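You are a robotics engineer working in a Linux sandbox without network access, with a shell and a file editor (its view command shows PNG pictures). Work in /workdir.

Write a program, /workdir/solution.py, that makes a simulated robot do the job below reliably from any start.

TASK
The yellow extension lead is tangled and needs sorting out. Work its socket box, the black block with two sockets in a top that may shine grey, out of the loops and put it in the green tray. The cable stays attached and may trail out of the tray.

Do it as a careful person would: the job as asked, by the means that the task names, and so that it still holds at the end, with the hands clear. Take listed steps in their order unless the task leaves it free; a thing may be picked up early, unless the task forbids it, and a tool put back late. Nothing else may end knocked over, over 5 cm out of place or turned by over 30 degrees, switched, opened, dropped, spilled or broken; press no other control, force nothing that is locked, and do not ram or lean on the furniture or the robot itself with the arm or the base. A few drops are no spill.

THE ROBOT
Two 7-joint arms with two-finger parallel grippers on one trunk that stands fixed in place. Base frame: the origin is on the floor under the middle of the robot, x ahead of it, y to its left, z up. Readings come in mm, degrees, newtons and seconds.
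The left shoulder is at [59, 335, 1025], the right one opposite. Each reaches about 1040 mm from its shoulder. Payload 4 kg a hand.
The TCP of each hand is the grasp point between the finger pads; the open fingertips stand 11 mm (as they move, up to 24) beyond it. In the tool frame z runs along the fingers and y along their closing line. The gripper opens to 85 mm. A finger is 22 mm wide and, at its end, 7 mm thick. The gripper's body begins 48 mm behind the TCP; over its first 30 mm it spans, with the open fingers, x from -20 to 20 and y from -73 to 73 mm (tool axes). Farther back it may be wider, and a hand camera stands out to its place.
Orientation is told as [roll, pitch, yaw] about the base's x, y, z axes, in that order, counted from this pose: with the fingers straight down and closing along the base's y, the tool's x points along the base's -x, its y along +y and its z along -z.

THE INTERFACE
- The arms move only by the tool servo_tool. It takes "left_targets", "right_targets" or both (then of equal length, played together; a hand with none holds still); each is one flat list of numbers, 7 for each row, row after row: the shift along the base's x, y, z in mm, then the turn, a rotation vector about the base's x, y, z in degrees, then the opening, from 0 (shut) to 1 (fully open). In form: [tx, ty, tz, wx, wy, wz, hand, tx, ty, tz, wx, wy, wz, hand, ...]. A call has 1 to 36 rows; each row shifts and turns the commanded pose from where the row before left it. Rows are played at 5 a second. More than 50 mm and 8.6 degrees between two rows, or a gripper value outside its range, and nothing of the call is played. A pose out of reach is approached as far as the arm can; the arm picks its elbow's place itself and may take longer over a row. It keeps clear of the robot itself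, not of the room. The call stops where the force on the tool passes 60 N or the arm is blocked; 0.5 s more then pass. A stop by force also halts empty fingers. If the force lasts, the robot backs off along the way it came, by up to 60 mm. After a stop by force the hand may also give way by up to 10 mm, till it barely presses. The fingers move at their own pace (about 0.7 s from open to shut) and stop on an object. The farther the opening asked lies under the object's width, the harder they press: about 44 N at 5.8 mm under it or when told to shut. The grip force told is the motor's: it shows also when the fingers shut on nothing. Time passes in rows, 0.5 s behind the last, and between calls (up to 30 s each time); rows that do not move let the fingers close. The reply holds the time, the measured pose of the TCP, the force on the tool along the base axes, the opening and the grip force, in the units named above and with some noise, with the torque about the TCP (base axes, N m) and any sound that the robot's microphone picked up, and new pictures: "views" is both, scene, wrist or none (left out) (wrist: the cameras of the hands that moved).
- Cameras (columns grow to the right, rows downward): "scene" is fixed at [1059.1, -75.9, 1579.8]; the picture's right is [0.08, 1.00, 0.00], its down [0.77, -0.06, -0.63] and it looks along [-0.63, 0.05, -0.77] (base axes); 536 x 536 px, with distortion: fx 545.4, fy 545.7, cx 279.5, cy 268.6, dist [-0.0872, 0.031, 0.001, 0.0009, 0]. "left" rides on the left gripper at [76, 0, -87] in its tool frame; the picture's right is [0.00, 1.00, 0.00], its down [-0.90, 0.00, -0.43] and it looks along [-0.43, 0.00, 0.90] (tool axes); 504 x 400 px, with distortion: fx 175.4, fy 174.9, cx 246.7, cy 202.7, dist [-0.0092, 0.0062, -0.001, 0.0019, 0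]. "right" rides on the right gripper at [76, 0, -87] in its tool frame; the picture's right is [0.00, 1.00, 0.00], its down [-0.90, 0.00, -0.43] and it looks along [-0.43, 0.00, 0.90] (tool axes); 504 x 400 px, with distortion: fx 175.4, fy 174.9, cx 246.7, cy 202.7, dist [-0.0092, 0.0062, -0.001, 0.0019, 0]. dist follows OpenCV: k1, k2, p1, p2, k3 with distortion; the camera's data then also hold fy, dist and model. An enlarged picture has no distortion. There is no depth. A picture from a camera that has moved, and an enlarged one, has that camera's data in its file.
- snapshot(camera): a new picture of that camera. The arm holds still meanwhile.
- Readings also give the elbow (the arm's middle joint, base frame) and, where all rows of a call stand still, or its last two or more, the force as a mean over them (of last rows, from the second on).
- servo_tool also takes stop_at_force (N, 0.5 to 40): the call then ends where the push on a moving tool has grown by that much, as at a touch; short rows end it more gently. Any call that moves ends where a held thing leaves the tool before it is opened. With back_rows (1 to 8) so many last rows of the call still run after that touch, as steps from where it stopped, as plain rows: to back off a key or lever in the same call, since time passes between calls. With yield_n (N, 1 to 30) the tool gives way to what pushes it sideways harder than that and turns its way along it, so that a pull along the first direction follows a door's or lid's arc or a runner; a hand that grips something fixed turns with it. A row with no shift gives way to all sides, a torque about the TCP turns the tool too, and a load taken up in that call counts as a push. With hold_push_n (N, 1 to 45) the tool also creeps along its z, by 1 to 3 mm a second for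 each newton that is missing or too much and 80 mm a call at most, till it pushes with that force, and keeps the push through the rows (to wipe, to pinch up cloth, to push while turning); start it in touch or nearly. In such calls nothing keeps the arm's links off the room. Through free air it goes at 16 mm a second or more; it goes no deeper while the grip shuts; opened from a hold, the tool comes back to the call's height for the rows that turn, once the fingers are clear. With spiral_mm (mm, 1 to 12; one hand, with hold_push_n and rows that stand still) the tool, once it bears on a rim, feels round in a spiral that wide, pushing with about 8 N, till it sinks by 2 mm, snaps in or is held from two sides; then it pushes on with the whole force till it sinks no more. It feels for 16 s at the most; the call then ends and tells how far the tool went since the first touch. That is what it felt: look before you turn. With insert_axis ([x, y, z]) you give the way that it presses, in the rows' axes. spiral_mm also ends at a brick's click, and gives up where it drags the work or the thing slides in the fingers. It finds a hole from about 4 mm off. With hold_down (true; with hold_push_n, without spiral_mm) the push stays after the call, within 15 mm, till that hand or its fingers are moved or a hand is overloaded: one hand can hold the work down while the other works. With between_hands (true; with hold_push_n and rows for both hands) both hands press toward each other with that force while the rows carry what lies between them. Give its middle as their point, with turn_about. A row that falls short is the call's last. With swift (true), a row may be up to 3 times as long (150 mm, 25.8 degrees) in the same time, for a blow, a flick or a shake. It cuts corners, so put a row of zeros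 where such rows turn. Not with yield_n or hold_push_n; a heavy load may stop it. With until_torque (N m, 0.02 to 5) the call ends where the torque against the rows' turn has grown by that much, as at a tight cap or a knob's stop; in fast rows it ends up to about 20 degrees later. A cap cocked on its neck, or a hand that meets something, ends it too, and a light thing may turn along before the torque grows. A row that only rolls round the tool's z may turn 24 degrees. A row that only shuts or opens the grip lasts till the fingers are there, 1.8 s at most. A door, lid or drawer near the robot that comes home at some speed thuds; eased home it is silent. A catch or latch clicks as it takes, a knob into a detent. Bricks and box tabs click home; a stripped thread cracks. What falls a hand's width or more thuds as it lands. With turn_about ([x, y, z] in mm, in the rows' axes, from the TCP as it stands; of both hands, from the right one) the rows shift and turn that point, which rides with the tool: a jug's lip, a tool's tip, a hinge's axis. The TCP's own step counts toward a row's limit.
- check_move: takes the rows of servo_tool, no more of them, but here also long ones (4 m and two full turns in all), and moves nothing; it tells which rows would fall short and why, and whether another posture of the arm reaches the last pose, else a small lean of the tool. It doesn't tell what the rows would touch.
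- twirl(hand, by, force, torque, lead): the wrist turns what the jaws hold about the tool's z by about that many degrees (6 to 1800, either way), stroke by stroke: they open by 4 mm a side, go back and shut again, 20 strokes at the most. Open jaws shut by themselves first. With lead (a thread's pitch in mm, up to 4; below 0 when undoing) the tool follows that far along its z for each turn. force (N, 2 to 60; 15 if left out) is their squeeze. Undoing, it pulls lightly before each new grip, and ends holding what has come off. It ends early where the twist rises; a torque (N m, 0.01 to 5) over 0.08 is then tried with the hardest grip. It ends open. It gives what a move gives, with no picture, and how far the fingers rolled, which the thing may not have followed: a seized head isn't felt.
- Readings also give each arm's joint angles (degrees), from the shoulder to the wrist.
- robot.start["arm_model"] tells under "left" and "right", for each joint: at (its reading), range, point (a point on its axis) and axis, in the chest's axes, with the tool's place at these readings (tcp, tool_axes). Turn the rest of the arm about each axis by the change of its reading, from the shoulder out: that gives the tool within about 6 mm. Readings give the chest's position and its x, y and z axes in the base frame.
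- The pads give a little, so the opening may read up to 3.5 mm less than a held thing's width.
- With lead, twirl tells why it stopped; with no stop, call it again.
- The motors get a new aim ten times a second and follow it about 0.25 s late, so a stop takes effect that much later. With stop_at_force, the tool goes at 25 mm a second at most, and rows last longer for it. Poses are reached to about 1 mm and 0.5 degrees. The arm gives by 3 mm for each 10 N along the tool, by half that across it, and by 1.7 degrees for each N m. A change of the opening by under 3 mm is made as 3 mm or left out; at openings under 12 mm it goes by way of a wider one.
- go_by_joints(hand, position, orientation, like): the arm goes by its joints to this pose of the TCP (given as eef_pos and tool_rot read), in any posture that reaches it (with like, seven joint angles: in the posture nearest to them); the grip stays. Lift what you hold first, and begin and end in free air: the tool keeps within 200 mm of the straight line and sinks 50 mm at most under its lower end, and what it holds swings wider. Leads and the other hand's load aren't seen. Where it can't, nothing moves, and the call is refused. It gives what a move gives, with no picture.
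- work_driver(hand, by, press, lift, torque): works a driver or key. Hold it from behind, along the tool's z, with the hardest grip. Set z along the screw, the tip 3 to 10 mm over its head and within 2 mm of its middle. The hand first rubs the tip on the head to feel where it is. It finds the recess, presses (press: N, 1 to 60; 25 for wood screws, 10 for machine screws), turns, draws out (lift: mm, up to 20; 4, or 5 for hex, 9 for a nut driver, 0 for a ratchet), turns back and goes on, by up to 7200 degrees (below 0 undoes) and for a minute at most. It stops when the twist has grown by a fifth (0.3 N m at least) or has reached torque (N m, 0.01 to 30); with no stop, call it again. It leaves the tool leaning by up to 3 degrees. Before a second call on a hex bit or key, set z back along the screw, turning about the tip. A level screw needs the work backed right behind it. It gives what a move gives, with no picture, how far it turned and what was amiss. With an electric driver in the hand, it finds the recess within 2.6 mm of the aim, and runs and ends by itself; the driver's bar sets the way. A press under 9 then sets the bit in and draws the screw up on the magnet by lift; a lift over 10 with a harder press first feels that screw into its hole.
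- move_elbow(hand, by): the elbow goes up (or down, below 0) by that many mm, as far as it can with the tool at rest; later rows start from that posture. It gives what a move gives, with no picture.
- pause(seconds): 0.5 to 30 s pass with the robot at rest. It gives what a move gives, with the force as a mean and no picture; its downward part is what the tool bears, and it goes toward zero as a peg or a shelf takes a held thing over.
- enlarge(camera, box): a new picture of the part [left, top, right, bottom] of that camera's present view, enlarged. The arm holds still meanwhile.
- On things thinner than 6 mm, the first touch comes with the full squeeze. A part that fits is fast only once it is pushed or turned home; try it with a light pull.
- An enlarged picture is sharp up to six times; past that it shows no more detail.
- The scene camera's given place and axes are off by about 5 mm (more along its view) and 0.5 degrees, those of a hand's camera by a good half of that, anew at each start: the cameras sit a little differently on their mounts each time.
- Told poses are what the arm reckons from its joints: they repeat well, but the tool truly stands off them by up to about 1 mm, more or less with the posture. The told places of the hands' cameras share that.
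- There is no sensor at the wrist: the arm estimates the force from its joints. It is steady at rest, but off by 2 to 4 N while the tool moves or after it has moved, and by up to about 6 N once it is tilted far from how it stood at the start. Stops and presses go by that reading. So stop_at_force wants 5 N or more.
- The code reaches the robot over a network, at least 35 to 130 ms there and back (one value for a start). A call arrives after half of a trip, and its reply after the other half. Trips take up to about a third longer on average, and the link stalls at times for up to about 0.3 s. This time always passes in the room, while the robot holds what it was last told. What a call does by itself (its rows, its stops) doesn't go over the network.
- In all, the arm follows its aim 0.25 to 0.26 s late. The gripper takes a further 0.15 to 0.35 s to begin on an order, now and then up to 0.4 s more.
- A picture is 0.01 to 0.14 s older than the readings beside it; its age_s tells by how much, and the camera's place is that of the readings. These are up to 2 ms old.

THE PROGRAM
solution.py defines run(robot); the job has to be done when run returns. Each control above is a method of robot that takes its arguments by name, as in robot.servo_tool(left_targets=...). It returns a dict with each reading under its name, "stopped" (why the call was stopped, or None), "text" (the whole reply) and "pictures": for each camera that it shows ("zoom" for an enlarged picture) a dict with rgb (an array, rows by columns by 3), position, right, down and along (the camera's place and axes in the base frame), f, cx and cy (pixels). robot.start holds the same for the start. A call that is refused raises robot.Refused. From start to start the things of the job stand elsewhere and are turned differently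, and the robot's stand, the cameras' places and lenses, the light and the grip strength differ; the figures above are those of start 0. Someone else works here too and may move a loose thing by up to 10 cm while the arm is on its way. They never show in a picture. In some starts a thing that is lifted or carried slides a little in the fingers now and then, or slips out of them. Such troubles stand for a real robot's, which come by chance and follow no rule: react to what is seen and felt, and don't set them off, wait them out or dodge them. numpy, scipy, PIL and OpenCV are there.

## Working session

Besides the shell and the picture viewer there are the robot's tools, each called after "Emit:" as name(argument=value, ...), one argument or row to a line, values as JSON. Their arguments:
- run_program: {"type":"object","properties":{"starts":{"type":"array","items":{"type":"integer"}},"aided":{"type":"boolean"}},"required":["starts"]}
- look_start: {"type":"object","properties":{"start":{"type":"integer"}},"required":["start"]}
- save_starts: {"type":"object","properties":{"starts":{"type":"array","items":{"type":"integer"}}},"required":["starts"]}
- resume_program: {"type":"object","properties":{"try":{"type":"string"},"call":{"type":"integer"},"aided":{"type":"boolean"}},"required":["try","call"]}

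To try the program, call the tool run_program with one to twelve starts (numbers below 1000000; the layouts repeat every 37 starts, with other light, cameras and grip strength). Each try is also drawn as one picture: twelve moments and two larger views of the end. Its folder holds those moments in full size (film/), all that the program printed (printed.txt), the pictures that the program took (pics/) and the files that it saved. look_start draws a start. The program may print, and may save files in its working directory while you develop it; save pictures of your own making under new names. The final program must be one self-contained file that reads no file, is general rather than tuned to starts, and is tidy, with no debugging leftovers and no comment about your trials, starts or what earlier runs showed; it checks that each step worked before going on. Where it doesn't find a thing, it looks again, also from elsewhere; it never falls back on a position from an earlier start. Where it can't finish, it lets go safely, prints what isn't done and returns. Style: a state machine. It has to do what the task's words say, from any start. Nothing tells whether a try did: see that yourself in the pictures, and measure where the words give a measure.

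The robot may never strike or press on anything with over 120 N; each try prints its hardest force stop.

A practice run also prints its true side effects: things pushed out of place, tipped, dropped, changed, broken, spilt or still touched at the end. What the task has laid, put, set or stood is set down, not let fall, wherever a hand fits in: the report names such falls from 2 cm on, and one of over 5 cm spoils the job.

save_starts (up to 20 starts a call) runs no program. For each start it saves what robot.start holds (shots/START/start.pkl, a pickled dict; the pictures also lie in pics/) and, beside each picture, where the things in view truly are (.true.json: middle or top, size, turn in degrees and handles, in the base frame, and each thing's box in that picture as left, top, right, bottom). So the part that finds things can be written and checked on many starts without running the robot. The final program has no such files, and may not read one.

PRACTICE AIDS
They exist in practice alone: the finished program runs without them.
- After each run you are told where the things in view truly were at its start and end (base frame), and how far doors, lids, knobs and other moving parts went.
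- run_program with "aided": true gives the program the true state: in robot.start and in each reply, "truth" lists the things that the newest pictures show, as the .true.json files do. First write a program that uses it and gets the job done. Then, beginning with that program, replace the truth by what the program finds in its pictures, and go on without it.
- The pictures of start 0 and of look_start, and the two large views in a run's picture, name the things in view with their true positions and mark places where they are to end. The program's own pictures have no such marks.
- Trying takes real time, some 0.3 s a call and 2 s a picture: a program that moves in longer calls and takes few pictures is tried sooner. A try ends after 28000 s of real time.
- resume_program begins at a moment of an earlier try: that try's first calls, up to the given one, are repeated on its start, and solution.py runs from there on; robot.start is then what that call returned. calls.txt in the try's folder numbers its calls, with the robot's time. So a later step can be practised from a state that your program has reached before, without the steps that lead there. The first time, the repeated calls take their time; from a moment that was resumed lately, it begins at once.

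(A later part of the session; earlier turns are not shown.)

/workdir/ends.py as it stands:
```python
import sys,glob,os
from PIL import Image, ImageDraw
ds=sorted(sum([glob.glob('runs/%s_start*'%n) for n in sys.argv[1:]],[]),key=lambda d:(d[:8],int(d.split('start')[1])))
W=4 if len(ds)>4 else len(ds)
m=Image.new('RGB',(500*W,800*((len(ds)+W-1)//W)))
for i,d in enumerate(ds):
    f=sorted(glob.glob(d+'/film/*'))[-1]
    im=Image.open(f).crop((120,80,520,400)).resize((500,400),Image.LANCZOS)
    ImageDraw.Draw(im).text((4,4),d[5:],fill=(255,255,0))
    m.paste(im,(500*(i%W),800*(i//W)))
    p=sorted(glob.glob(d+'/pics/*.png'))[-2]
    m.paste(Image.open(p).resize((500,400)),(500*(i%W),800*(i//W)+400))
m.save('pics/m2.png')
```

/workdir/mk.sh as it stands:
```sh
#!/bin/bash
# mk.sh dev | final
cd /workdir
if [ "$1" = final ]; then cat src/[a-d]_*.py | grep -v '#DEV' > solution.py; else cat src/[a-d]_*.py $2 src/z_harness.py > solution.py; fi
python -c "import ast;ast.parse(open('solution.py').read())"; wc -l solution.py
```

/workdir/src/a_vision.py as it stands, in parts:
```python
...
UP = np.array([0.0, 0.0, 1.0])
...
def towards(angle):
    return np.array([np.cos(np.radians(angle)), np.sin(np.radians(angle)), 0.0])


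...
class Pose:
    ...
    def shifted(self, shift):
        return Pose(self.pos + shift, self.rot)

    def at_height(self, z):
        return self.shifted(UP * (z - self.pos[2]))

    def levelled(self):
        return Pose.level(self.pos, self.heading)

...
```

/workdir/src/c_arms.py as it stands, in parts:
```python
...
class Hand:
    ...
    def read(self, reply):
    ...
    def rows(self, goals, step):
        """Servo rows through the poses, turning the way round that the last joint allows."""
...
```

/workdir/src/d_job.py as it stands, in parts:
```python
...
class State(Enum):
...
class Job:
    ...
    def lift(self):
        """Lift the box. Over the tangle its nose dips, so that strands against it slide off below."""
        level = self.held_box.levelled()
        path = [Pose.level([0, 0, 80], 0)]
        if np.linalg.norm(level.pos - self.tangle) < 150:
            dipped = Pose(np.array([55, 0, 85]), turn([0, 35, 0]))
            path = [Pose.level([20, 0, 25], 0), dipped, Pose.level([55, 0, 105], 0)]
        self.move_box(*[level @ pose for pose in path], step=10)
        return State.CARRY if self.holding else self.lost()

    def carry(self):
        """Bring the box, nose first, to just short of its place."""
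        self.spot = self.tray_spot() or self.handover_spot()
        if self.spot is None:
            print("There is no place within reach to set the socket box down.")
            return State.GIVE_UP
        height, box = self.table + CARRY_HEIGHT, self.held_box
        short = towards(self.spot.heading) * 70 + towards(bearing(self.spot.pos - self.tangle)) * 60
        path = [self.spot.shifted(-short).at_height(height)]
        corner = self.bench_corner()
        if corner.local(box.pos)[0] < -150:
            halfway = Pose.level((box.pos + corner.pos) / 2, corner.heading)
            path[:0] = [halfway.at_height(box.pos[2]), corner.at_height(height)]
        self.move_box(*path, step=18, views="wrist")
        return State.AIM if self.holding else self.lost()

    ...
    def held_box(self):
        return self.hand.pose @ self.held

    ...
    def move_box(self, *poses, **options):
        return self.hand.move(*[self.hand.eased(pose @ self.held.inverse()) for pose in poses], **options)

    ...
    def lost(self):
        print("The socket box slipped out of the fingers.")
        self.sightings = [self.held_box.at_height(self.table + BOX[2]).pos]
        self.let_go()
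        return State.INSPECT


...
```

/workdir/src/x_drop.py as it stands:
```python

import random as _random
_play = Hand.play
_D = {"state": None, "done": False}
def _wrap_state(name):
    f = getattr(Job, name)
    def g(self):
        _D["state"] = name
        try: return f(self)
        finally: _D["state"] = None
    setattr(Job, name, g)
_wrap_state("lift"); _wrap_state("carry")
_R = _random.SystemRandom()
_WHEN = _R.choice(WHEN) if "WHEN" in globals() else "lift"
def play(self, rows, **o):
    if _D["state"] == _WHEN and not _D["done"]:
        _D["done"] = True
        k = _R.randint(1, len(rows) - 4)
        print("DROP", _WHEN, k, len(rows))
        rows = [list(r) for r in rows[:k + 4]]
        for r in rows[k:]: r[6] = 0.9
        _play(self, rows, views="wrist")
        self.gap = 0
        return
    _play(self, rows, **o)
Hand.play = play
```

View /workdir/pics/m.png

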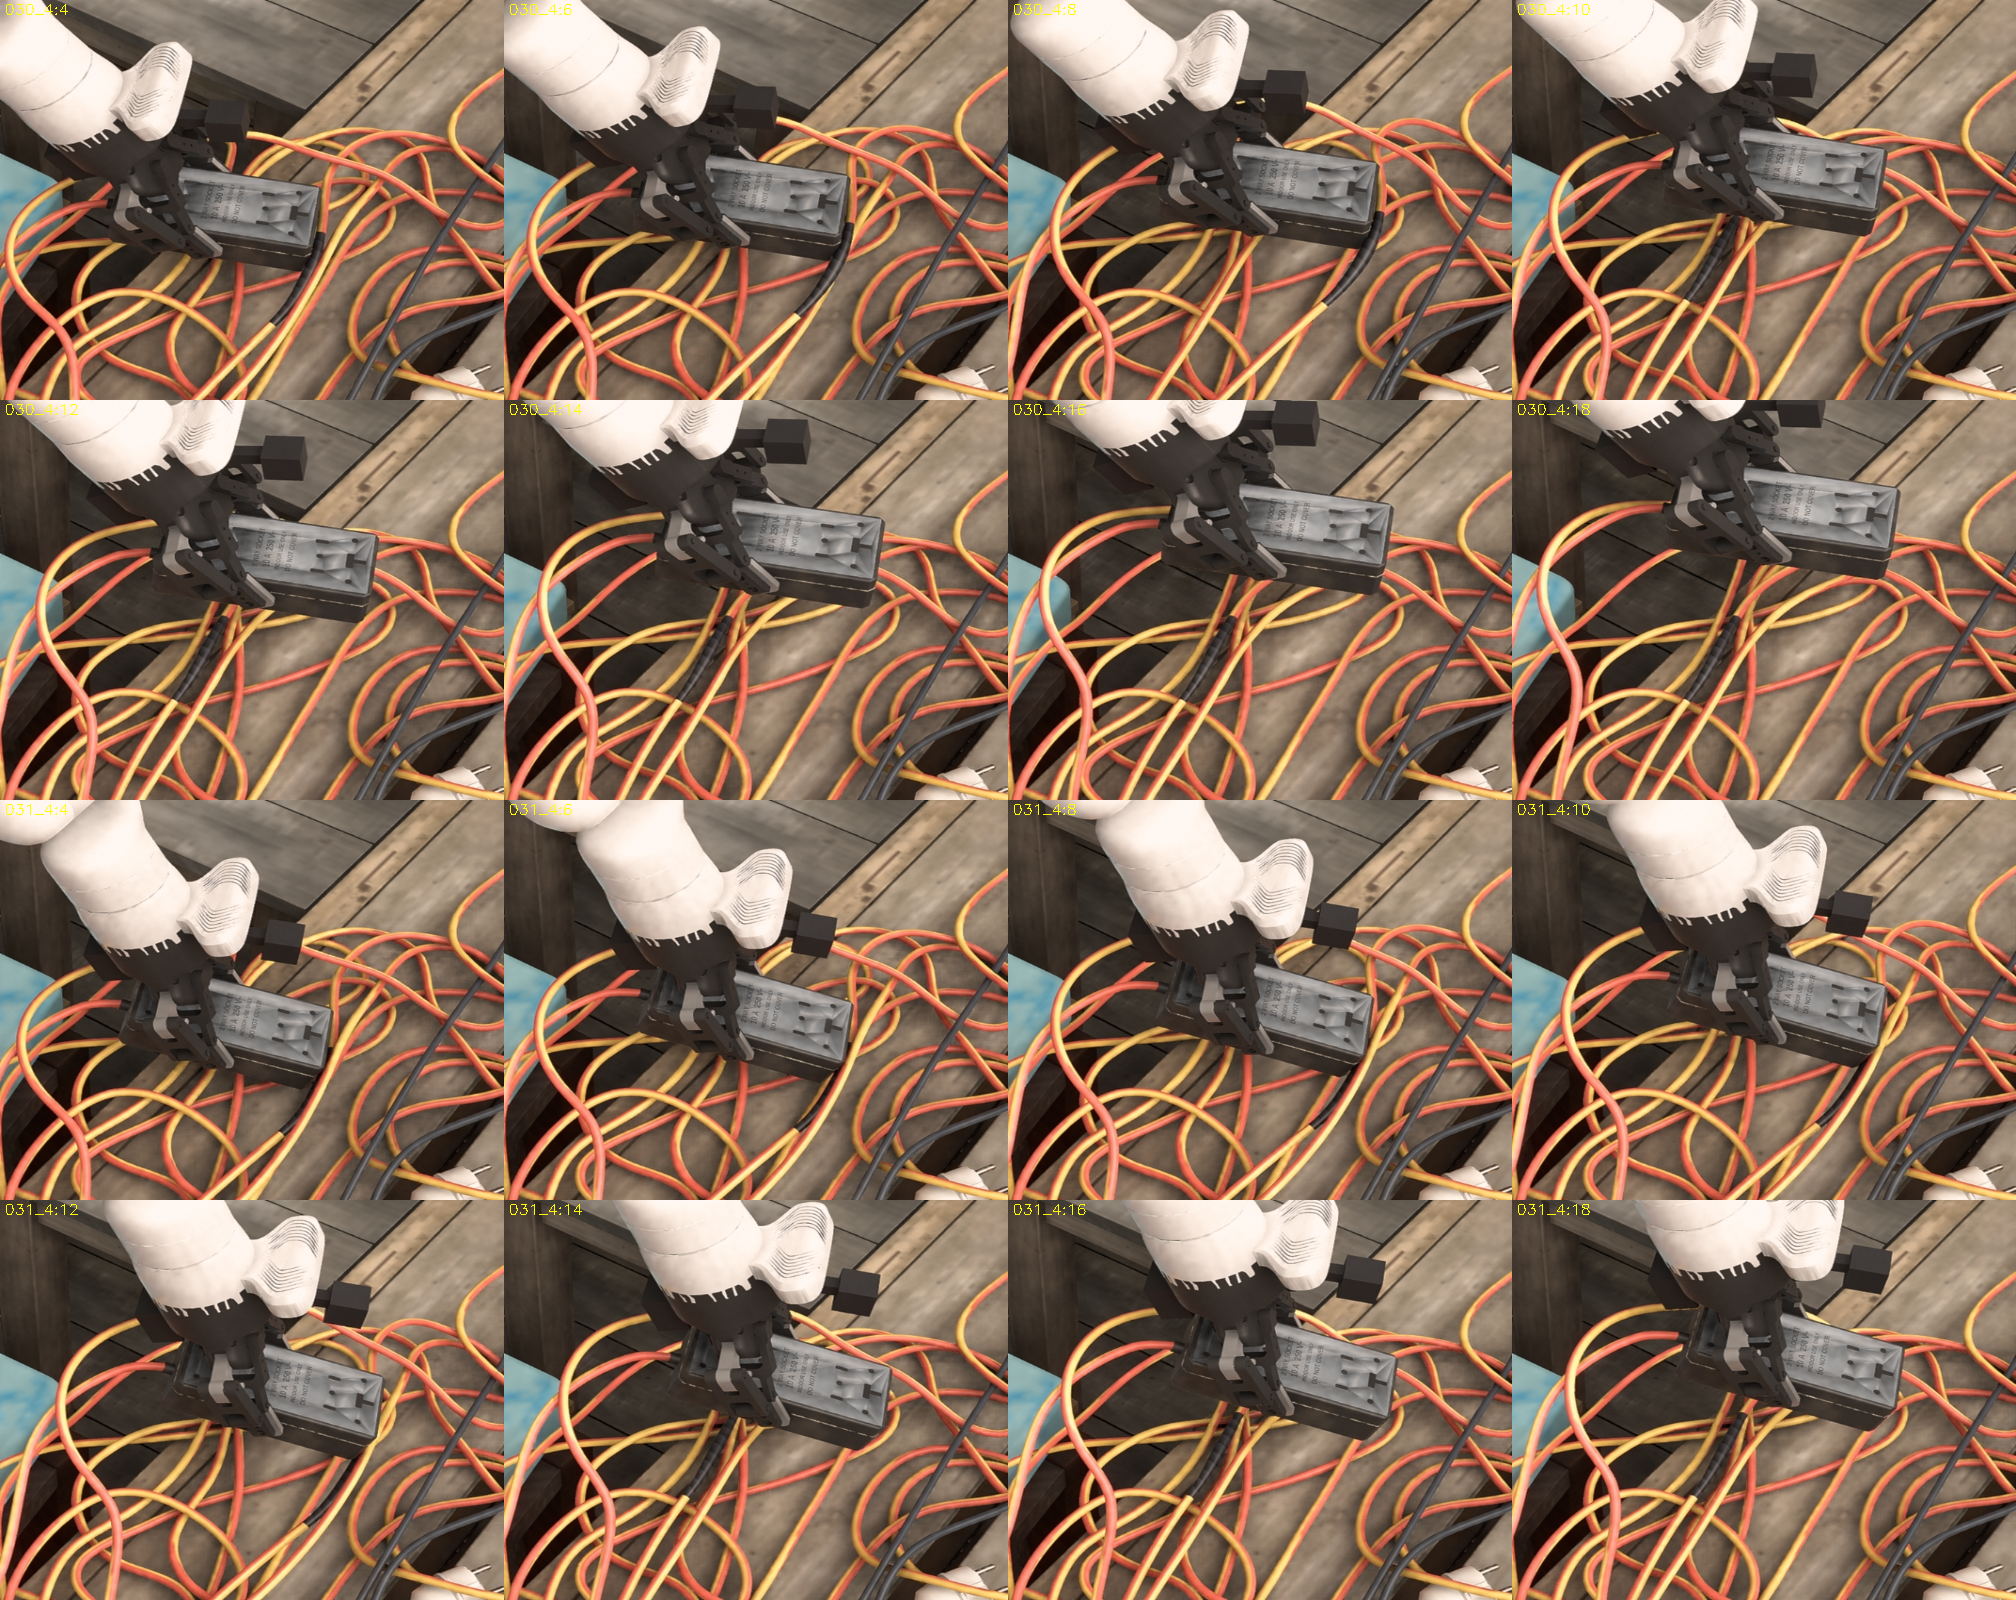

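```bash
cd /workdir && python - <<'EOF'
p='src/d_job.py'; s=open(p).read()
a=s.index('        """Lift the box. Over'); b=s.index("        return State.CARRY if self.holding else self.lost()",a)
s=s[:a]+'''        """Lift the box; out of the tangle so high that the strands against its nose drop off."""
        level = self.held_box.levelled()
        in_tangle = np.linalg.norm(level.pos - self.tangle) < 150
        shifts = [(15, 0, 30), (50, 0, 85), (50, 0, 135)] if in_tangle else [(0, 0, 80)]
        self.move_box(*[level @ Pose.level(shift, 0) for shift in shifts], step=10)
'''+s[b:]
s=s.replace("halfway.at_height(box.pos[2])","halfway.at_height(height + 40)")
open(p,'w').write(s)
s=open('src/x_drop.py').read()
s=s.replace("k = _R.randint(1, len(rows) - 4)","k = _R.randint(6, len(rows) - 1) if _WHEN == 'lift' else _R.randint(0, len(rows) - 1)")
s=s.replace("rows = [list(r) for r in rows[:k + 4]]","rows = [list(r) for r in (list(rows) + [[0] * 7] * 4)[:k + 4]][:36]")
open('src/x_drop.py','w').write(s)
EOF
./mk.sh dev src/x_drop.py
```

```text
966 solution.py
```

Emit:
run_program(
  starts=[38,46,48,50,51,52,54,55],
  aided=true,
)

```text
start 38: the program ran to its end; ended at 113 s after 38 calls; force stops 0; side effects: none; picture: runs/032_start38/film.png
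truly, at the start (base frame, mm): black socket box middle [683.0, -224.0, 754.0], turned -157.0 degrees; pale green tray middle [421.0, 313.0, 742.0], turned 142.0 degrees; long orange lead middle [722.0, -283.0, 730.0]; cream plug of the power strip middle [686.0, 465.0, 743.0], turned -139.0 degrees
truly, at the end (base frame, mm): black socket box middle [413.0, 314.0, 755.0], turned -77.0 degrees; pale green tray middle [427.0, 306.0, 742.0], turned 142.0 degrees
truly, parts that move: tool drawer slides from 0 (shut) to 260 (open) mm: 0 at the start, 0 to 0 on the way, 0 at the end
SURVEY MEASURE_TRAY INSPECT UNLOOP INSPECT GRASP LIFT DROP lift 15 17 The socket box slipped out of the fingers. INSPECT GRASP LIFT CARRY AIM SET_DOWN INSPECT The socket box is out of the loops and lies in the tray. | tilt 171 | short: 0

start 46: the program ran to its end; ended at 117 s after 41 calls; force stops 0; side effects: none; picture: runs/032_start46/film.png
truly, at the start (base frame, mm): black socket box middle [683.0, -224.0, 754.0], turned -157.0 degrees; pale green tray middle [526.0, 243.0, 742.0], turned -90.0 degrees; long orange lead middle [722.0, -283.0, 730.0]; white power strip middle [841.0, 217.0, 740.0], turned -82.0 degrees
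truly, at the end (base frame, mm): black socket box middle [530.0, 268.0, 755.0], turned -78.0 degrees; pale green tray middle [529.0, 241.0, 742.0], turned -89.0 degrees
truly, parts that move: tool drawer slides from 0 (shut) to 260 (open) mm: 0 at the start, 0 to 0 on the way, 0 at the end
SURVEY MEASURE_TRAY INSPECT UNLOOP INSPECT GRASP LIFT DROP lift 13 17 The socket box slipped out of the fingers. INSPECT INSPECT GRASP LIFT CARRY AIM SET_DOWN INSPECT The socket box is out of the loops and lies in the tray. | tilt 171 | short: 0

start 48: the program ran to its end; ended at 116 s after 39 calls; force stops 0; side effects: none; picture: runs/032_start48/film.png
truly, at the start (base frame, mm): black socket box middle [733.0, -224.0, 754.0], turned -157.0 degrees; pale green tray middle [464.0, 358.0, 742.0], turned 172.0 degrees; purple batik cloth middle [327.0, -719.0, 570.0], its own corners [[94.0, -287.0, 551.0], [100.0, -1119.0, 553.0], [439.0, -1146.0, 551.0], [521.0, -362.0, 551.0]], 45% lying open
truly, at the end (base frame, mm): black socket box middle [493.0, 363.0, 755.0], turned -169.0 degrees; pale green tray middle [461.0, 354.0, 742.0], turned 174.0 degrees
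truly, parts that move: tool drawer slides from 0 (shut) to 260 (open) mm: 0 at the start, 0 to 0 on the way, 0 at the end
SURVEY MEASURE_TRAY INSPECT UNLOOP INSPECT GRASP LIFT DROP lift 6 17 The socket box slipped out of the fingers. INSPECT GRASP LIFT CARRY AIM SET_DOWN INSPECT The socket box is out of the loops and lies in the tray. | tilt 165 | short: 0

start 50: the program ran to its end; ended at 124 s after 41 calls; force stops 0; side effects: none; picture: runs/032_start50/film.png
truly, at the start (base frame, mm): black socket box middle [733.0, -224.0, 754.0], turned -157.0 degrees; pale green tray middle [385.0, 353.0, 742.0], turned -72.0 degrees; cream plug of the power strip middle [736.0, 465.0, 743.0], turned -139.0 degrees; long orange lead middle [772.0, -283.0, 730.0]; grey and orange lead of the power strip middle [895.0, 282.0, 735.0]
truly, at the end (base frame, mm): black socket box middle [388.0, 377.0, 756.0], turned -73.0 degrees; pale green tray middle [386.0, 352.0, 742.0], turned -72.0 degrees
truly, parts that move: tool drawer slides from 0 (shut) to 260 (open) mm: 0 at the start, 0 to 0 on the way, 0 at the end
SURVEY MEASURE_TRAY INSPECT UNLOOP INSPECT GRASP LIFT DROP lift 9 17 The socket box slipped out of the fingers. INSPECT INSPECT GRASP LIFT CARRY AIM SET_DOWN INSPECT The socket box is out of the loops and lies in the tray. | tilt 170 | short: 0

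start 51: the program ran to its end; ended at 114 s after 38 calls; force stops 0; side effects: none; picture: runs/032_start51/film.png
truly, at the start (base frame, mm): black socket box middle [683.0, -224.0, 754.0], turned -157.0 degrees; pale green tray middle [499.0, 267.0, 742.0], turned 3.0 degrees; long orange lead middle [722.0, -283.0, 730.0]; cream plug of the power strip middle [686.0, 465.0, 743.0], turned -139.0 degrees; tool drawer middle [403.0, 294.0, 606.0], slid to 0.0 (shut 0.0, open 260.0); white plug of the long lead middle [880.0, -246.0, 745.0], turned -28.0 degrees; white power strip middle [841.0, 217.0, 740.0], turned -82.0 degrees
truly, at the end (base frame, mm): black socket box middle [526.0, 276.0, 755.0], turned -157.0 degrees; pale green tray middle [498.0, 261.0, 742.0], turned 5.0 degrees
truly, parts that move: tool drawer slides from 0 (shut) to 260 (open) mm: 0 at the start, 0 to 0 on the way, 0 at the end
SURVEY MEASURE_TRAY INSPECT UNLOOP INSPECT GRASP LIFT DROP lift 7 17 The socket box slipped out of the fingers. INSPECT GRASP LIFT CARRY AIM SET_DOWN INSPECT The socket box is out of the loops and lies in the tray. | tilt 157 | short: 0

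start 52: the program ran to its end; ended at 120 s after 41 calls; force stops 0; side effects: none; picture: runs/032_start52/film.png
truly, at the start (base frame, mm): black socket box middle [733.0, -224.0, 754.0], turned -157.0 degrees; pale green tray middle [431.0, 324.0, 742.0], turned 64.0 degrees; cream plug of the power strip middle [736.0, 465.0, 743.0], turned -139.0 degrees; long orange lead middle [772.0, -283.0, 730.0]; grey and orange lead of the power strip middle [895.0, 282.0, 735.0]; white power strip middle [891.0, 217.0, 740.0], turned -82.0 degrees
truly, at the end (base frame, mm): black socket box middle [444.0, 348.0, 756.0], turned -99.0 degrees; pale green tray middle [433.0, 320.0, 742.0], turned 65.0 degrees
truly, parts that move: tool drawer slides from 0 (shut) to 260 (open) mm: 0 at the start, 0 to 0 on the way, 0 at the end
SURVEY MEASURE_TRAY INSPECT UNLOOP INSPECT GRASP LIFT DROP lift 11 17 The socket box slipped out of the fingers. INSPECT INSPECT GRASP LIFT CARRY AIM SET_DOWN INSPECT The socket box is out of the loops and lies in the tray. | tilt 170 | short: 0

start 54: the program ran to its end; ended at 114 s after 38 calls; force stops 0; side effects: none; picture: runs/032_start54/film.png
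truly, at the start (base frame, mm): black socket box middle [733.0, -224.0, 754.0], turned -157.0 degrees; pale green tray middle [473.0, 129.0, 742.0], turned -49.0 degrees; tool drawer middle [453.0, 294.0, 606.0], slid to 0.0 (shut 0.0, open 260.0); long orange lead middle [772.0, -283.0, 730.0]; cream plug of the power strip middle [736.0, 465.0, 743.0], turned -139.0 degrees
truly, at the end (base frame, mm): black socket box middle [457.0, 153.0, 757.0], turned -60.0 degrees; pale green tray middle [473.0, 129.0, 742.0], turned -49.0 degrees
truly, parts that move: tool drawer slides from 0 (shut) to 260 (open) mm: 0 at the start, 0 to 0 on the way, 0 at the end
SURVEY MEASURE_TRAY INSPECT UNLOOP INSPECT GRASP LIFT DROP lift 10 17 The socket box slipped out of the fingers. INSPECT GRASP LIFT CARRY AIM SET_DOWN INSPECT The socket box is out of the loops and lies in the tray. | tilt 169 | short: 0

start 55: the program ran to its end; ended at 117 s after 41 calls; force stops 0; side effects: none; picture: runs/032_start55/film.png
truly, at the start (base frame, mm): black socket box middle [683.0, -224.0, 754.0], turned -157.0 degrees; pale green tray middle [440.0, 184.0, 742.0], turned -96.0 degrees; long orange lead middle [722.0, -283.0, 730.0]; cream plug of the power strip middle [686.0, 465.0, 743.0], turned -139.0 degrees; white power strip middle [841.0, 217.0, 740.0], turned -82.0 degrees; grey and orange lead of the power strip middle [845.0, 282.0, 735.0]
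truly, at the end (base frame, mm): black socket box middle [444.0, 213.0, 754.0], turned -81.0 degrees; pale green tray middle [445.0, 180.0, 742.0], turned -94.0 degrees
truly, parts that move: tool drawer slides from 0 (shut) to 260 (open) mm: 0 at the start, 0 to 0 on the way, 0 at the end
SURVEY MEASURE_TRAY INSPECT UNLOOP INSPECT GRASP LIFT DROP lift 13 17 The socket box slipped out of the fingers. INSPECT INSPECT GRASP LIFT CARRY AIM SET_DOWN INSPECT The socket box is out of the loops and lies in the tray. | tilt 172 | short: 0
```

```bash
cd /workdir && for d in runs/032_*; do echo == $d; grep -A2 -E "^DROP|left the tool" $d/full.txt | cut -c1-110; done
```

```text
== runs/032_start38
DROP lift 15 17
   #20 t=61.8 r [717, -206, 895] [0, 35, -154] [4, 1, -2] 76.4 [-6, 40, -18, 92, 1, 16, 20] 
        T  box [732.0, -196.0, 759.0] 22 171
== runs/032_start46
DROP lift 13 17
   #20 t=61.0 r [713, -209, 896] [0, 35, -156] [1, 0, -1] 76.4 [-4, 39, -15, 93, -8, 16, 27] 
        T  box [664.0, -230.0, 754.0] 24 173
== runs/032_start48
DROP lift 6 17
   #20 t=61.9 r [759, -212, 838] [0, 45, -156] [-1, 0, 1] 77.2 [2, 48, -2, 96, 63, -14, -46] 
        T  box [720.0, -227.0, 754.0] 24 175
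== runs/032_start50
DROP lift 9 17
   #20 t=61.4 r [762, -206, 863] [0, 35, -154] [-2, -1, 0] 77.2 [-2, 47, -12, 83, -12, 19, 33] 
        T  box [712.0, -223.0, 755.0] 25 173
== runs/032_start51
DROP lift 7 17
   #20 t=61.6 r [717, -207, 847] [0, 35, -155] [-1, -1, 0] 76.3 [-6, 45, -17, 94, -2, 10, 24] 
        T  box [668.0, -224.0, 754.0] 25 175
== runs/032_start52
DROP lift 11 17
   #20 t=62.9 r [765, -204, 882] [0, 35, -156] [-2, 0, 1] 76.7 [-3, 46, -15, 82, 0, 19, 20] 
        T  box [705.0, -223.0, 754.0] 26 171
== runs/032_start54
DROP lift 10 17
   #20 t=61.7 r [762, -206, 870] [0, 35, -155] [-1, 0, -1] 76.4 [-5, 47, -17, 83, 0, 18, 22] 
        T  box [716.0, -227.0, 754.0] 26 174
== runs/032_start55
DROP lift 13 17
   #20 t=61.8 r [716, -207, 896] [0, 35, -155] [-1, 0, -1] 77.1 [-8, 40, -21, 92, 7, 16, 14] 
        T  box [656.0, -229.0, 755.0] 25 170
```

```bash
cd /workdir && python ends.py 032; tail -22 runs/032_start51/full.txt | cut -c1-140;  tail -22 runs/032_start38/full.txt | cut -c1-140
```

```text
tray (array([501., 269., 742.]), 3) [0.58 0.58 0.06 0.58 0.02]
SET_DOWN
   #31 t=92.3 r [522, 268, 813] [0, 31, -159] [-1, -1, -2] 66.1 [75, 62, 36, 64, -21, 35, -27] 
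        T  box [527.0, 271.0, 807.0] 21 179
   #32 t=95.9 r [522, 270, 755] [0, 30, -159] [0, -2, 3] 66.1 [75, 67, 35, 63, -21, 33, -29] stopped in row 15 (right hand): the force on th
        T  box [526.0, 272.0, 745.0] 21 179
        T tray [498.0, 265.0, 742.0] -176 0
held [528. 272. 746.] 21 1 0.74
   #33 t=97.8 r [522, 268, 754] [0, 31, -159] [0, -1, 0] 85.3 [75, 67, 35, 65, -21, 30, -28] 
        T  box [527.0, 275.0, 755.0] 23 159
        T tray [498.0, 261.0, 742.0] -175 0
   #34 t=100.0 r [503, 261, 858] [0, 31, -159] [0, -1, -1] 85.3 [78, 57, 37, 68, -18, 38, -29] 
        T  box [526.0, 276.0, 755.0] 23 157
INSPECT
   #35 t=102.4 r [404, 178, 865] [0, 25, -128] [-1, -1, 0] 85.3 [65, 37, 12, 96, -14, 23, 7] 
   #36 t=104.4 r [532, 182, 857] [0, 25, -128] [-1, -1, 0] 85.3 [50, 46, 8, 78, -16, 32, 19] 
   #37 t=105.7 r [486, 291, 855] [0, 25, -128] [0, -2, 0] 85.3 [62, 54, 14, 62, -14, 40, 5] 
box [526. 277. 757.] 23 17 0.89 0.42
strands 0 0
tray (array([497., 262., 742.]), 5) [0.73 0.73 0.19 0.09 0.02]
   #38 t=113.6 r [316, -642, 1024] [0, 0, 130] [-2, 0, 0] 85.3 [-3, 24, 69, 95, -23, 77, 26] 
The socket box is out of the loops and lies in the tray.
tray (array([423., 314., 742.]), 142) [0.69 0.69 0.16 0.16 0.2 ]
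SET_DOWN
   #31 t=91.8 r [404, 326, 819] [0, 32, -56] [1, 0, -2] 65.9 [36, 74, -48, 44, 17, 61, 68] 
        T  box [400.0, 330.0, 810.0] 124 178
   #32 t=95.3 r [404, 325, 756] [0, 31, -56] [2, 0, 1] 65.9 [37, 78, -46, 45, 18, 56, 69] stopped in row 15 (right hand): the force on the t
        T  box [401.0, 329.0, 748.0] 124 177
        T tray [422.0, 312.0, 742.0] -38 0
held [402. 330. 748.] 124 1 0.77
   #33 t=97.5 r [405, 325, 756] [0, 32, -56] [3, 0, 2] 85.0 [36, 78, -47, 44, 18, 56, 70] 
        T  box [411.0, 320.0, 755.0] 108 172
        T tray [427.0, 306.0, 742.0] -38 0
   #34 t=99.8 r [417, 307, 860] [0, 32, -56] [4, 0, 1] 85.0 [34, 70, -48, 44, 15, 64, 68] 
        T  box [413.0, 314.0, 755.0] 103 171
INSPECT
   #35 t=102.2 r [297, 215, 868] [0, 25, -117] [2, 2, -1] 85.0 [65, 35, -3, 100, 10, 20, -13] 
   #36 t=103.4 r [423, 241, 858] [0, 25, -117] [2, 1, -1] 85.0 [50, 45, -11, 82, 9, 29, 0] 
   #37 t=104.7 r [357, 341, 857] [0, 25, -117] [3, 0, -1] 85.0 [64, 52, -5, 67, 10, 37, -11] 
box [414. 314. 756.] 102 7 0.87 0.38
strands 0 0
tray (array([428., 306., 742.]), 141) [0.78 0.78 0.27 0.27 0.2 ]
   #38 t=113.2 r [316, -641, 1025] [0, 0, 130] [0, 2, 0] 85.0 [-3, 22, 67, 95, -21, 76, 24] 
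The socket box is out of the loops and lies in the tray.
```

View /workdir/pics/m2.png

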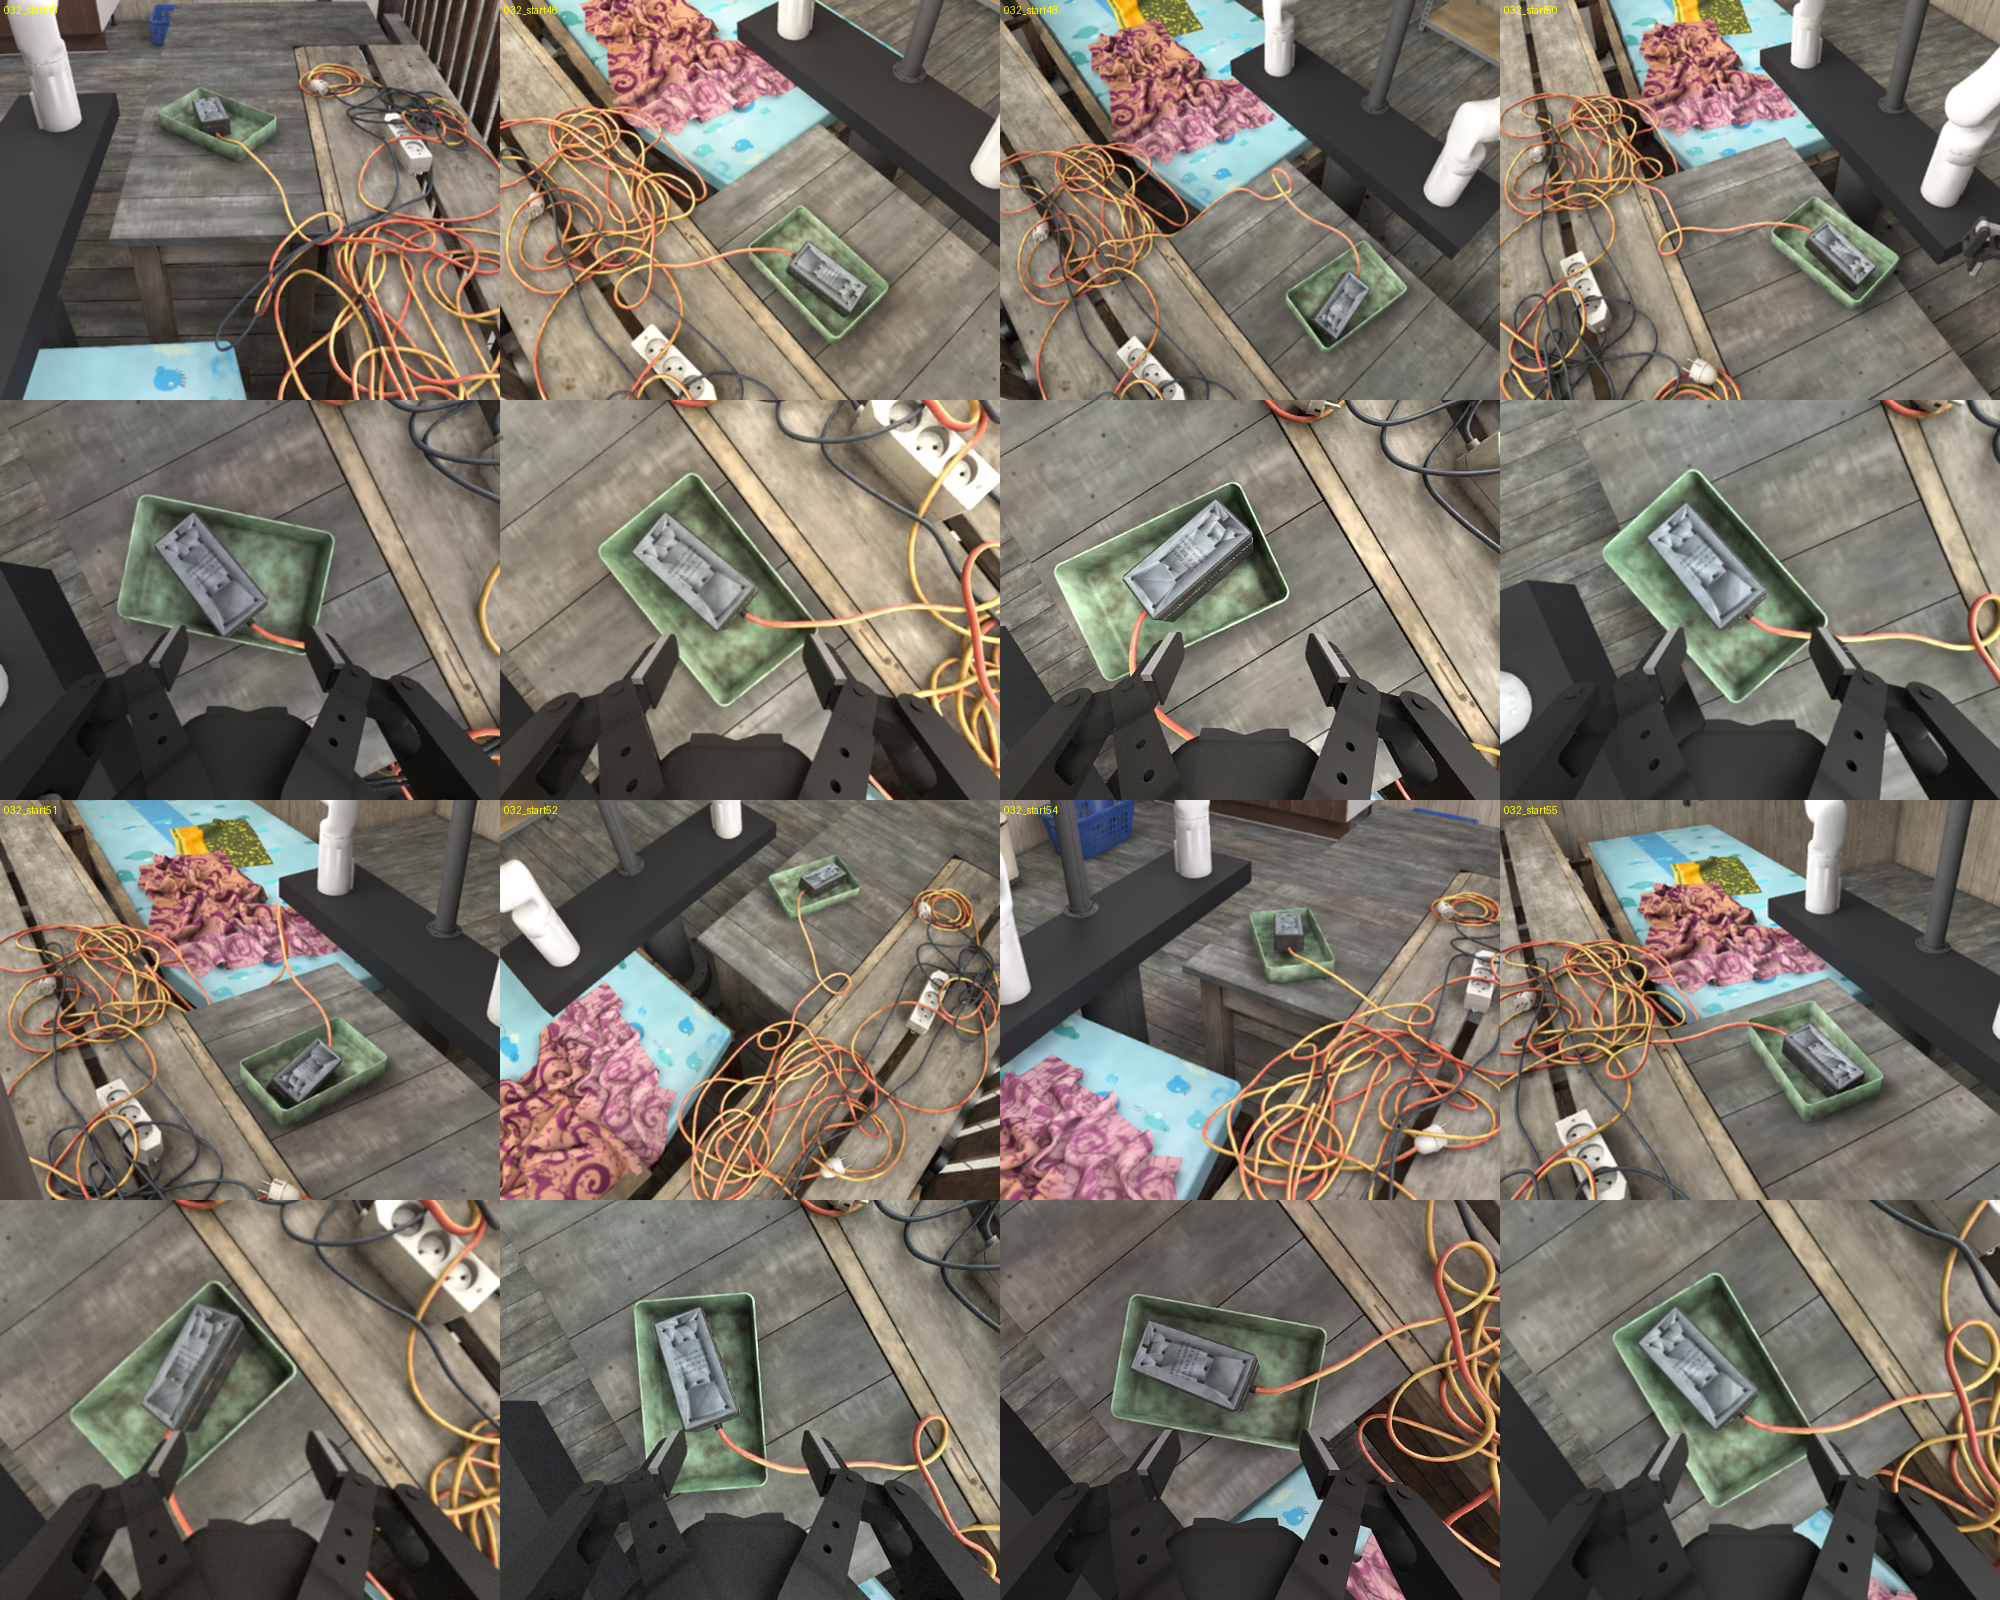

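```bash
cd /workdir && python - <<'EOF'
p='src/d_job.py'; s=open(p).read()
a=s.index('        """Lift the box; out'); b=s.index("        return State.CARRY if self.holding else self.lost()",a)
s=s[:a]+'''        """Lift the box; out of the tangle so high that the strands against its nose drop off."""
        box = self.held_box.levelled()
        path = [box.shifted(UP * 80)]
        if np.linalg.norm(box.pos - self.tangle) < 150:
            inward = Pose(self.tangle + towards(box.heading) * 28, box.rot)
            path = [box.shifted(UP * 20), inward.shifted(UP * 75), inward.shifted(UP * 135)]
        self.move_box(*path, step=10)
'''+s[b:]
open(p,'w').write(s)
s=open('src/x_drop.py').read()
s=s.replace('else "lift"','else "carry"')
open('src/x_drop.py','w').write(s)
EOF
./mk.sh dev src/x_drop.py; grep -vE "^(box|tray)" runs/029_start46/full.txt | cut -c1-170 | grep -n -m1 -B12 -A25 "out of reach,"
```

```text
968 solution.py
80-   #42 t=110.1 r [468, -210, 868] [0, 25, -168] [1, 2, -1] 85.0 [27, 19, 11, 131, -15, 5, 9] 
81-   #43 t=111.3 r [566, -292, 855] [0, 25, -168] [0, 2, -2] 85.0 [-2, 29, -5, 117, -12, 11, 21] 
82-   #44 t=112.5 r [603, -177, 857] [0, 25, -169] [0, 0, -1] 85.0 [25, 33, 11, 107, -12, 16, 5] 
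83-SURVEY
84-   #45 t=115.7 r [531, -251, 1025] [0, 35, -170] [0, 1, -1] 85.0 [22, 4, 14, 118, -6, 23, 6] 
85-   #46 t=119.6 l [533, 252, 1025] [0, 35, 170] [-2, 0, -1] 85.0 [1, 5, -8, 117, 1, 23, 0] 
86-MEASURE_TRAY
87-   #48 t=123.4 l [408, 217, 933] [0, 25, 169] [-1, 0, -1] 85.0 [11, 3, -10, 134, 15, 18, -24] 
88-   #49 t=125.4 l [466, 307, 934] [0, 25, 169] [-1, -1, -1] 85.0 [-22, 10, -24, 127, 0, 20, 10] 
89-   #50 t=129.3 r [316, -641, 1024] [0, 0, 130] [-2, 2, 0] 85.0 [-17, 17, 45, 95, -13, 74, 15] 
90-INSPECT
91-   #51 t=133.3 l [321, 222, 912] [0, 25, 176] [-1, 0, -2] 85.0 [-45, -9, -70, 145, 3, 15, -26] 
92:   !! left hand out of reach, approached as far as the arm can: row 5 (row 5: joint 4 at its end (1 is at the shoulder); short by 41.0 mm and 2.0 degrees)
93-   #52 t=135.3 l [160, 33, 869] [0, 25, -174] [-1, 0, -1] 85.0 [-38, -41, -106, 126, -24, 39, -62] 
94-   !! left hand out of reach, approached as far as the arm can: row 6 (row 6: the arm would meet the robot's body; short by 17.0 mm and 1.0 degrees)
95-   #53 t=138.5 l [132, 67, 852] [0, 25, -169] [-1, 0, -1] 85.0 [-61, -24, -151, 132, 23, 35, -123] 
96-INSPECT
97-   #54 t=140.9 l [169, 184, 887] [0, 20, -161] [-2, 1, -1] 85.0 [-42, -5, -118, 145, 26, 37, -117] 
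98-   !! left hand out of reach, approached as far as the arm can: row 3 (row 3: joint 4 at its end (1 is at the shoulder); short by 7.0 mm and 1.0 degrees)
99-   #55 t=144.7 r [186, -280, 950] [0, 12, -167] [0, 1, 0] 85.0 [-13, -32, -16, 145, -13, 56, 18] 
100-   !! right hand out of reach, approached as far as the arm can: row 10 (row 10: joint 4 at its end (1 is at the shoulder); short by 41.0 mm and 7.0 degrees)
101-   #56 t=145.6 r [186, -271, 949] [0, 12, -166] [-1, 2, -1] 85.0 [-16, -33, -19, 145, -16, 56, 20] 
102-   !! right hand out of reach, approached as far as the arm can: row 1 (row 1: the arm would meet the robot's body; short by 36.0 mm and 5.0 degrees)
103-   #57 t=146.5 r [183, -261, 948] [0, 12, -165] [-1, 0, 0] 85.0 [-21, -34, -23, 145, -19, 57, 24] 
104-   !! right hand out of reach, approached as far as the arm can: row 1 (row 1: the arm would meet the robot's body; short by 32.0 mm and 4.0 degrees)
105-INSPECT
106-   #58 t=147.3 r [183, -261, 948] [0, 12, -165] [-1, 1, 0] 85.0 [-21, -34, -23, 145, -19, 57, 24] 
107-   !! right hand out of reach, approached as far as the arm can: row 1 (row 1: joint 4 at its end (1 is at the shoulder); short by 15.0 mm and 8.0 degrees)
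108-   #59 t=148.1 r [183, -261, 948] [0, 12, -165] [-1, 1, 0] 85.0 [-21, -34, -23, 145, -19, 57, 24] 
109-   !! right hand out of reach, approached as far as the arm can: row 1 (row 1: the arm would meet the robot's body; short by 12.0 mm and 8.0 degrees)
110-   #60 t=148.9 r [183, -261, 948] [0, 12, -165] [-1, 0, 0] 85.0 [-21, -34, -23, 145, -19, 57, 24] 
111-   !! right hand out of reach, approached as far as the arm can: row 1 (row 1: joint 4 at its end (1 is at the shoulder); short by 15.0 mm and 8.0 degrees)
112-INSPECT
113-   #61 t=153.7 r [317, -642, 1025] [0, 0, 130] [0, 1, -1] 85.0 [-46, 14, 7, 94, -2, 72, 3] 
114-   #62 t=157.9 l [132, -168, 881] [0, 25, 94] [-2, 0, -2] 85.0 [-101, -25, -176, 116, -22, 16, 30] 
115-   #63 t=159.9 l [68, -224, 874] [0, 25, 94] [-1, 1, -1] 85.0 [-83, -31, -166, 107, -23, 19, 21] 
116-   !! left hand out of reach, approached as far as the arm can: row 3 (row 3: the arm would meet the robot's body; short by 43.0 mm and 0.0 degrees)
117-   #64 t=160.7 l [69, -226, 874] [0, 25, 94] [-1, 1, -1] 85.0 [-83, -31, -166, 107, -23, 19, 21] 
```

Emit:
run_program(
  starts=[56,37,40,74,75,76,78,79],
  aided=true,
)

```text
start 56: the program ran to its end; ended at 120 s after 39 calls; force stops 0; side effects: none; picture: runs/033_start56/film.png
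truly, at the start (base frame, mm): black socket box middle [683.0, -274.0, 754.0], turned -157.0 degrees; pale green tray middle [329.0, 19.0, 742.0], turned -96.0 degrees; long orange lead middle [722.0, -333.0, 730.0]
truly, at the end (base frame, mm): black socket box middle [351.0, 39.0, 758.0], turned -90.0 degrees; pale green tray middle [330.0, 18.0, 742.0], turned -96.0 degrees
truly, parts that move: tool drawer slides from 0 (shut) to 260 (open) mm: 0 at the start, 0 to 0 on the way, 0 at the end
SURVEY MEASURE_TRAY INSPECT UNLOOP INSPECT GRASP LIFT CARRY DROP carry 20 34 The socket box slipped out of the fingers. INSPECT GRASP LIFT CARRY AIM SET_DOWN INSPECT The socket box is out of the loops and lies in the tray. | tilt 169 | short: 0

start 37: the program ran to its end; ended at 111 s after 39 calls; force stops 0; side effects: none; picture: runs/033_start37/film.png
truly, at the start (base frame, mm): black socket box middle [683.0, -224.0, 754.0], turned -157.0 degrees; pale green tray middle [424.0, 194.0, 742.0], turned -148.0 degrees; long orange lead middle [722.0, -283.0, 730.0]; white power strip middle [841.0, 217.0, 740.0], turned -82.0 degrees; cream plug of the power strip middle [686.0, 465.0, 743.0], turned -139.0 degrees
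truly, at the end (base frame, mm): black socket box middle [450.0, 204.0, 757.0], turned -127.0 degrees; pale green tray middle [424.0, 190.0, 742.0], turned -147.0 degrees
truly, parts that move: tool drawer slides from 0 (shut) to 260 (open) mm: 0 at the start, 0 to 0 on the way, 0 at the end
SURVEY MEASURE_TRAY INSPECT UNLOOP INSPECT GRASP LIFT CARRY DROP carry 4 32 The socket box slipped out of the fingers. INSPECT GRASP LIFT CARRY AIM SET_DOWN INSPECT The socket box is out of the loops and lies in the tray. | tilt 169 | short: 0

start 40: the program ran to its end; ended at 124 s after 43 calls; force stops 0; side effects: none; picture: runs/033_start40/film.png
truly, at the start (base frame, mm): black socket box middle [733.0, -224.0, 754.0], turned -157.0 degrees; pale green tray middle [474.0, 431.0, 742.0], turned -73.0 degrees; cream plug of the power strip middle [736.0, 465.0, 743.0], turned -139.0 degrees; tool drawer middle [453.0, 294.0, 606.0], slid to 0.0 (shut 0.0, open 260.0); long orange lead middle [772.0, -283.0, 730.0]; grey and orange lead of the power strip middle [895.0, 282.0, 735.0]; white power strip middle [891.0, 217.0, 740.0], turned -82.0 degrees
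truly, at the end (base frame, mm): black socket box middle [466.0, 460.0, 755.0], turned -87.0 degrees; pale green tray middle [478.0, 423.0, 742.0], turned -73.0 degrees
truly, parts that move: tool drawer slides from 0 (shut) to 260 (open) mm: 0 at the start, 0 to 0 on the way, 0 at the end
SURVEY MEASURE_TRAY INSPECT UNLOOP INSPECT GRASP LIFT CARRY DROP carry 12 36 The socket box slipped out of the fingers. INSPECT INSPECT GRASP LIFT CARRY AIM SET_DOWN INSPECT The socket box is out of the loops and lies in the tray. | tilt 171 | short: 0

start 74: the program ran to its end; ended at 116 s after 39 calls; force stops 0; side effects: none; picture: runs/033_start74/film.png
truly, at the start (base frame, mm): black socket box middle [683.0, -224.0, 754.0], turned -157.0 degrees; pale green tray middle [424.0, 194.0, 742.0], turned -148.0 degrees; long orange lead middle [722.0, -283.0, 730.0]
truly, at the end (base frame, mm): black socket box middle [450.0, 211.0, 754.0], turned -132.0 degrees; pale green tray middle [424.0, 189.0, 742.0], turned -146.0 degrees
SURVEY MEASURE_TRAY INSPECT UNLOOP INSPECT GRASP LIFT CARRY DROP carry 8 32 The socket box slipped out of the fingers. INSPECT GRASP LIFT CARRY AIM SET_DOWN INSPECT The socket box is out of the loops and lies in the tray. | tilt 172 | short: 0

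start 75: the program ran to its end; ended at 116 s after 39 calls; force stops 0; side effects: none; picture: runs/033_start75/film.png
truly, at the start (base frame, mm): black socket box middle [683.0, -224.0, 754.0], turned -157.0 degrees; pale green tray middle [421.0, 313.0, 742.0], turned 142.0 degrees
truly, at the end (base frame, mm): black socket box middle [405.0, 329.0, 754.0], turned -67.0 degrees; pale green tray middle [423.0, 312.0, 742.0], turned 142.0 degrees
truly, parts that move: tool drawer slides from 0 (shut) to 260 (open) mm: 0 at the start, 0 to 0 on the way, 0 at the end
SURVEY MEASURE_TRAY INSPECT UNLOOP INSPECT GRASP LIFT CARRY DROP carry 4 32 The socket box slipped out of the fingers. INSPECT GRASP LIFT CARRY AIM SET_DOWN INSPECT The socket box is out of the loops and lies in the tray. | tilt 172 | short: 0

start 76: the program ran to its end; ended at 117 s after 42 calls; force stops 0; side effects: none; picture: runs/033_start76/film.png
truly, at the start (base frame, mm): black socket box middle [733.0, -224.0, 754.0], turned -157.0 degrees; pale green tray middle [561.0, 144.0, 742.0], turned -102.0 degrees; long orange lead middle [772.0, -283.0, 730.0]
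truly, at the end (base frame, mm): black socket box middle [569.0, 173.0, 755.0], turned -89.0 degrees; pale green tray middle [563.0, 142.0, 742.0], turned -101.0 degrees
truly, parts that move: tool drawer slides from 0 (shut) to 260 (open) mm: 0 at the start, 0 to 0 on the way, 0 at the end
SURVEY MEASURE_TRAY INSPECT UNLOOP INSPECT GRASP LIFT CARRY DROP carry 13 25 The socket box slipped out of the fingers. INSPECT INSPECT GRASP LIFT CARRY AIM SET_DOWN INSPECT The socket box is out of the loops and lies in the tray. | tilt 171 | short: 0

start 78: the program ran to its end; ended at 115 s after 39 calls; force stops 0; side effects: none; picture: runs/033_start78/film.png
truly, at the start (base frame, mm): black socket box middle [733.0, -224.0, 754.0], turned -157.0 degrees; pale green tray middle [426.0, 379.0, 742.0], turned 125.0 degrees; long orange lead middle [772.0, -283.0, 730.0]
truly, at the end (base frame, mm): black socket box middle [421.0, 400.0, 755.0], turned -75.0 degrees; pale green tray middle [433.0, 372.0, 742.0], turned 125.0 degrees
SURVEY MEASURE_TRAY INSPECT UNLOOP INSPECT GRASP LIFT CARRY DROP carry 9 36 The socket box slipped out of the fingers. INSPECT GRASP LIFT CARRY AIM SET_DOWN INSPECT The socket box is out of the loops and lies in the tray. | tilt 171 | short: 0

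start 79: the program ran to its end; ended at 114 s after 39 calls; force stops 0; side effects: none; picture: runs/033_start79/film.png
truly, at the start (base frame, mm): black socket box middle [733.0, -224.0, 754.0], turned -157.0 degrees; pale green tray middle [472.0, 213.0, 742.0], turned -152.0 degrees; purple batik cloth middle [327.0, -719.0, 570.0], its own corners [[94.0, -287.0, 551.0], [100.0, -1119.0, 553.0], [439.0, -1146.0, 551.0], [521.0, -362.0, 551.0]], 45% lying open
truly, at the end (base frame, mm): black socket box middle [501.0, 227.0, 752.0], turned -136.0 degrees; pale green tray middle [471.0, 205.0, 742.0], turned -150.0 degrees
SURVEY MEASURE_TRAY INSPECT UNLOOP INSPECT GRASP LIFT CARRY DROP carry 3 32 The socket box slipped out of the fingers. INSPECT GRASP LIFT CARRY AIM SET_DOWN INSPECT The socket box is out of the loops and lies in the tray. | tilt 173 | short: 0
```

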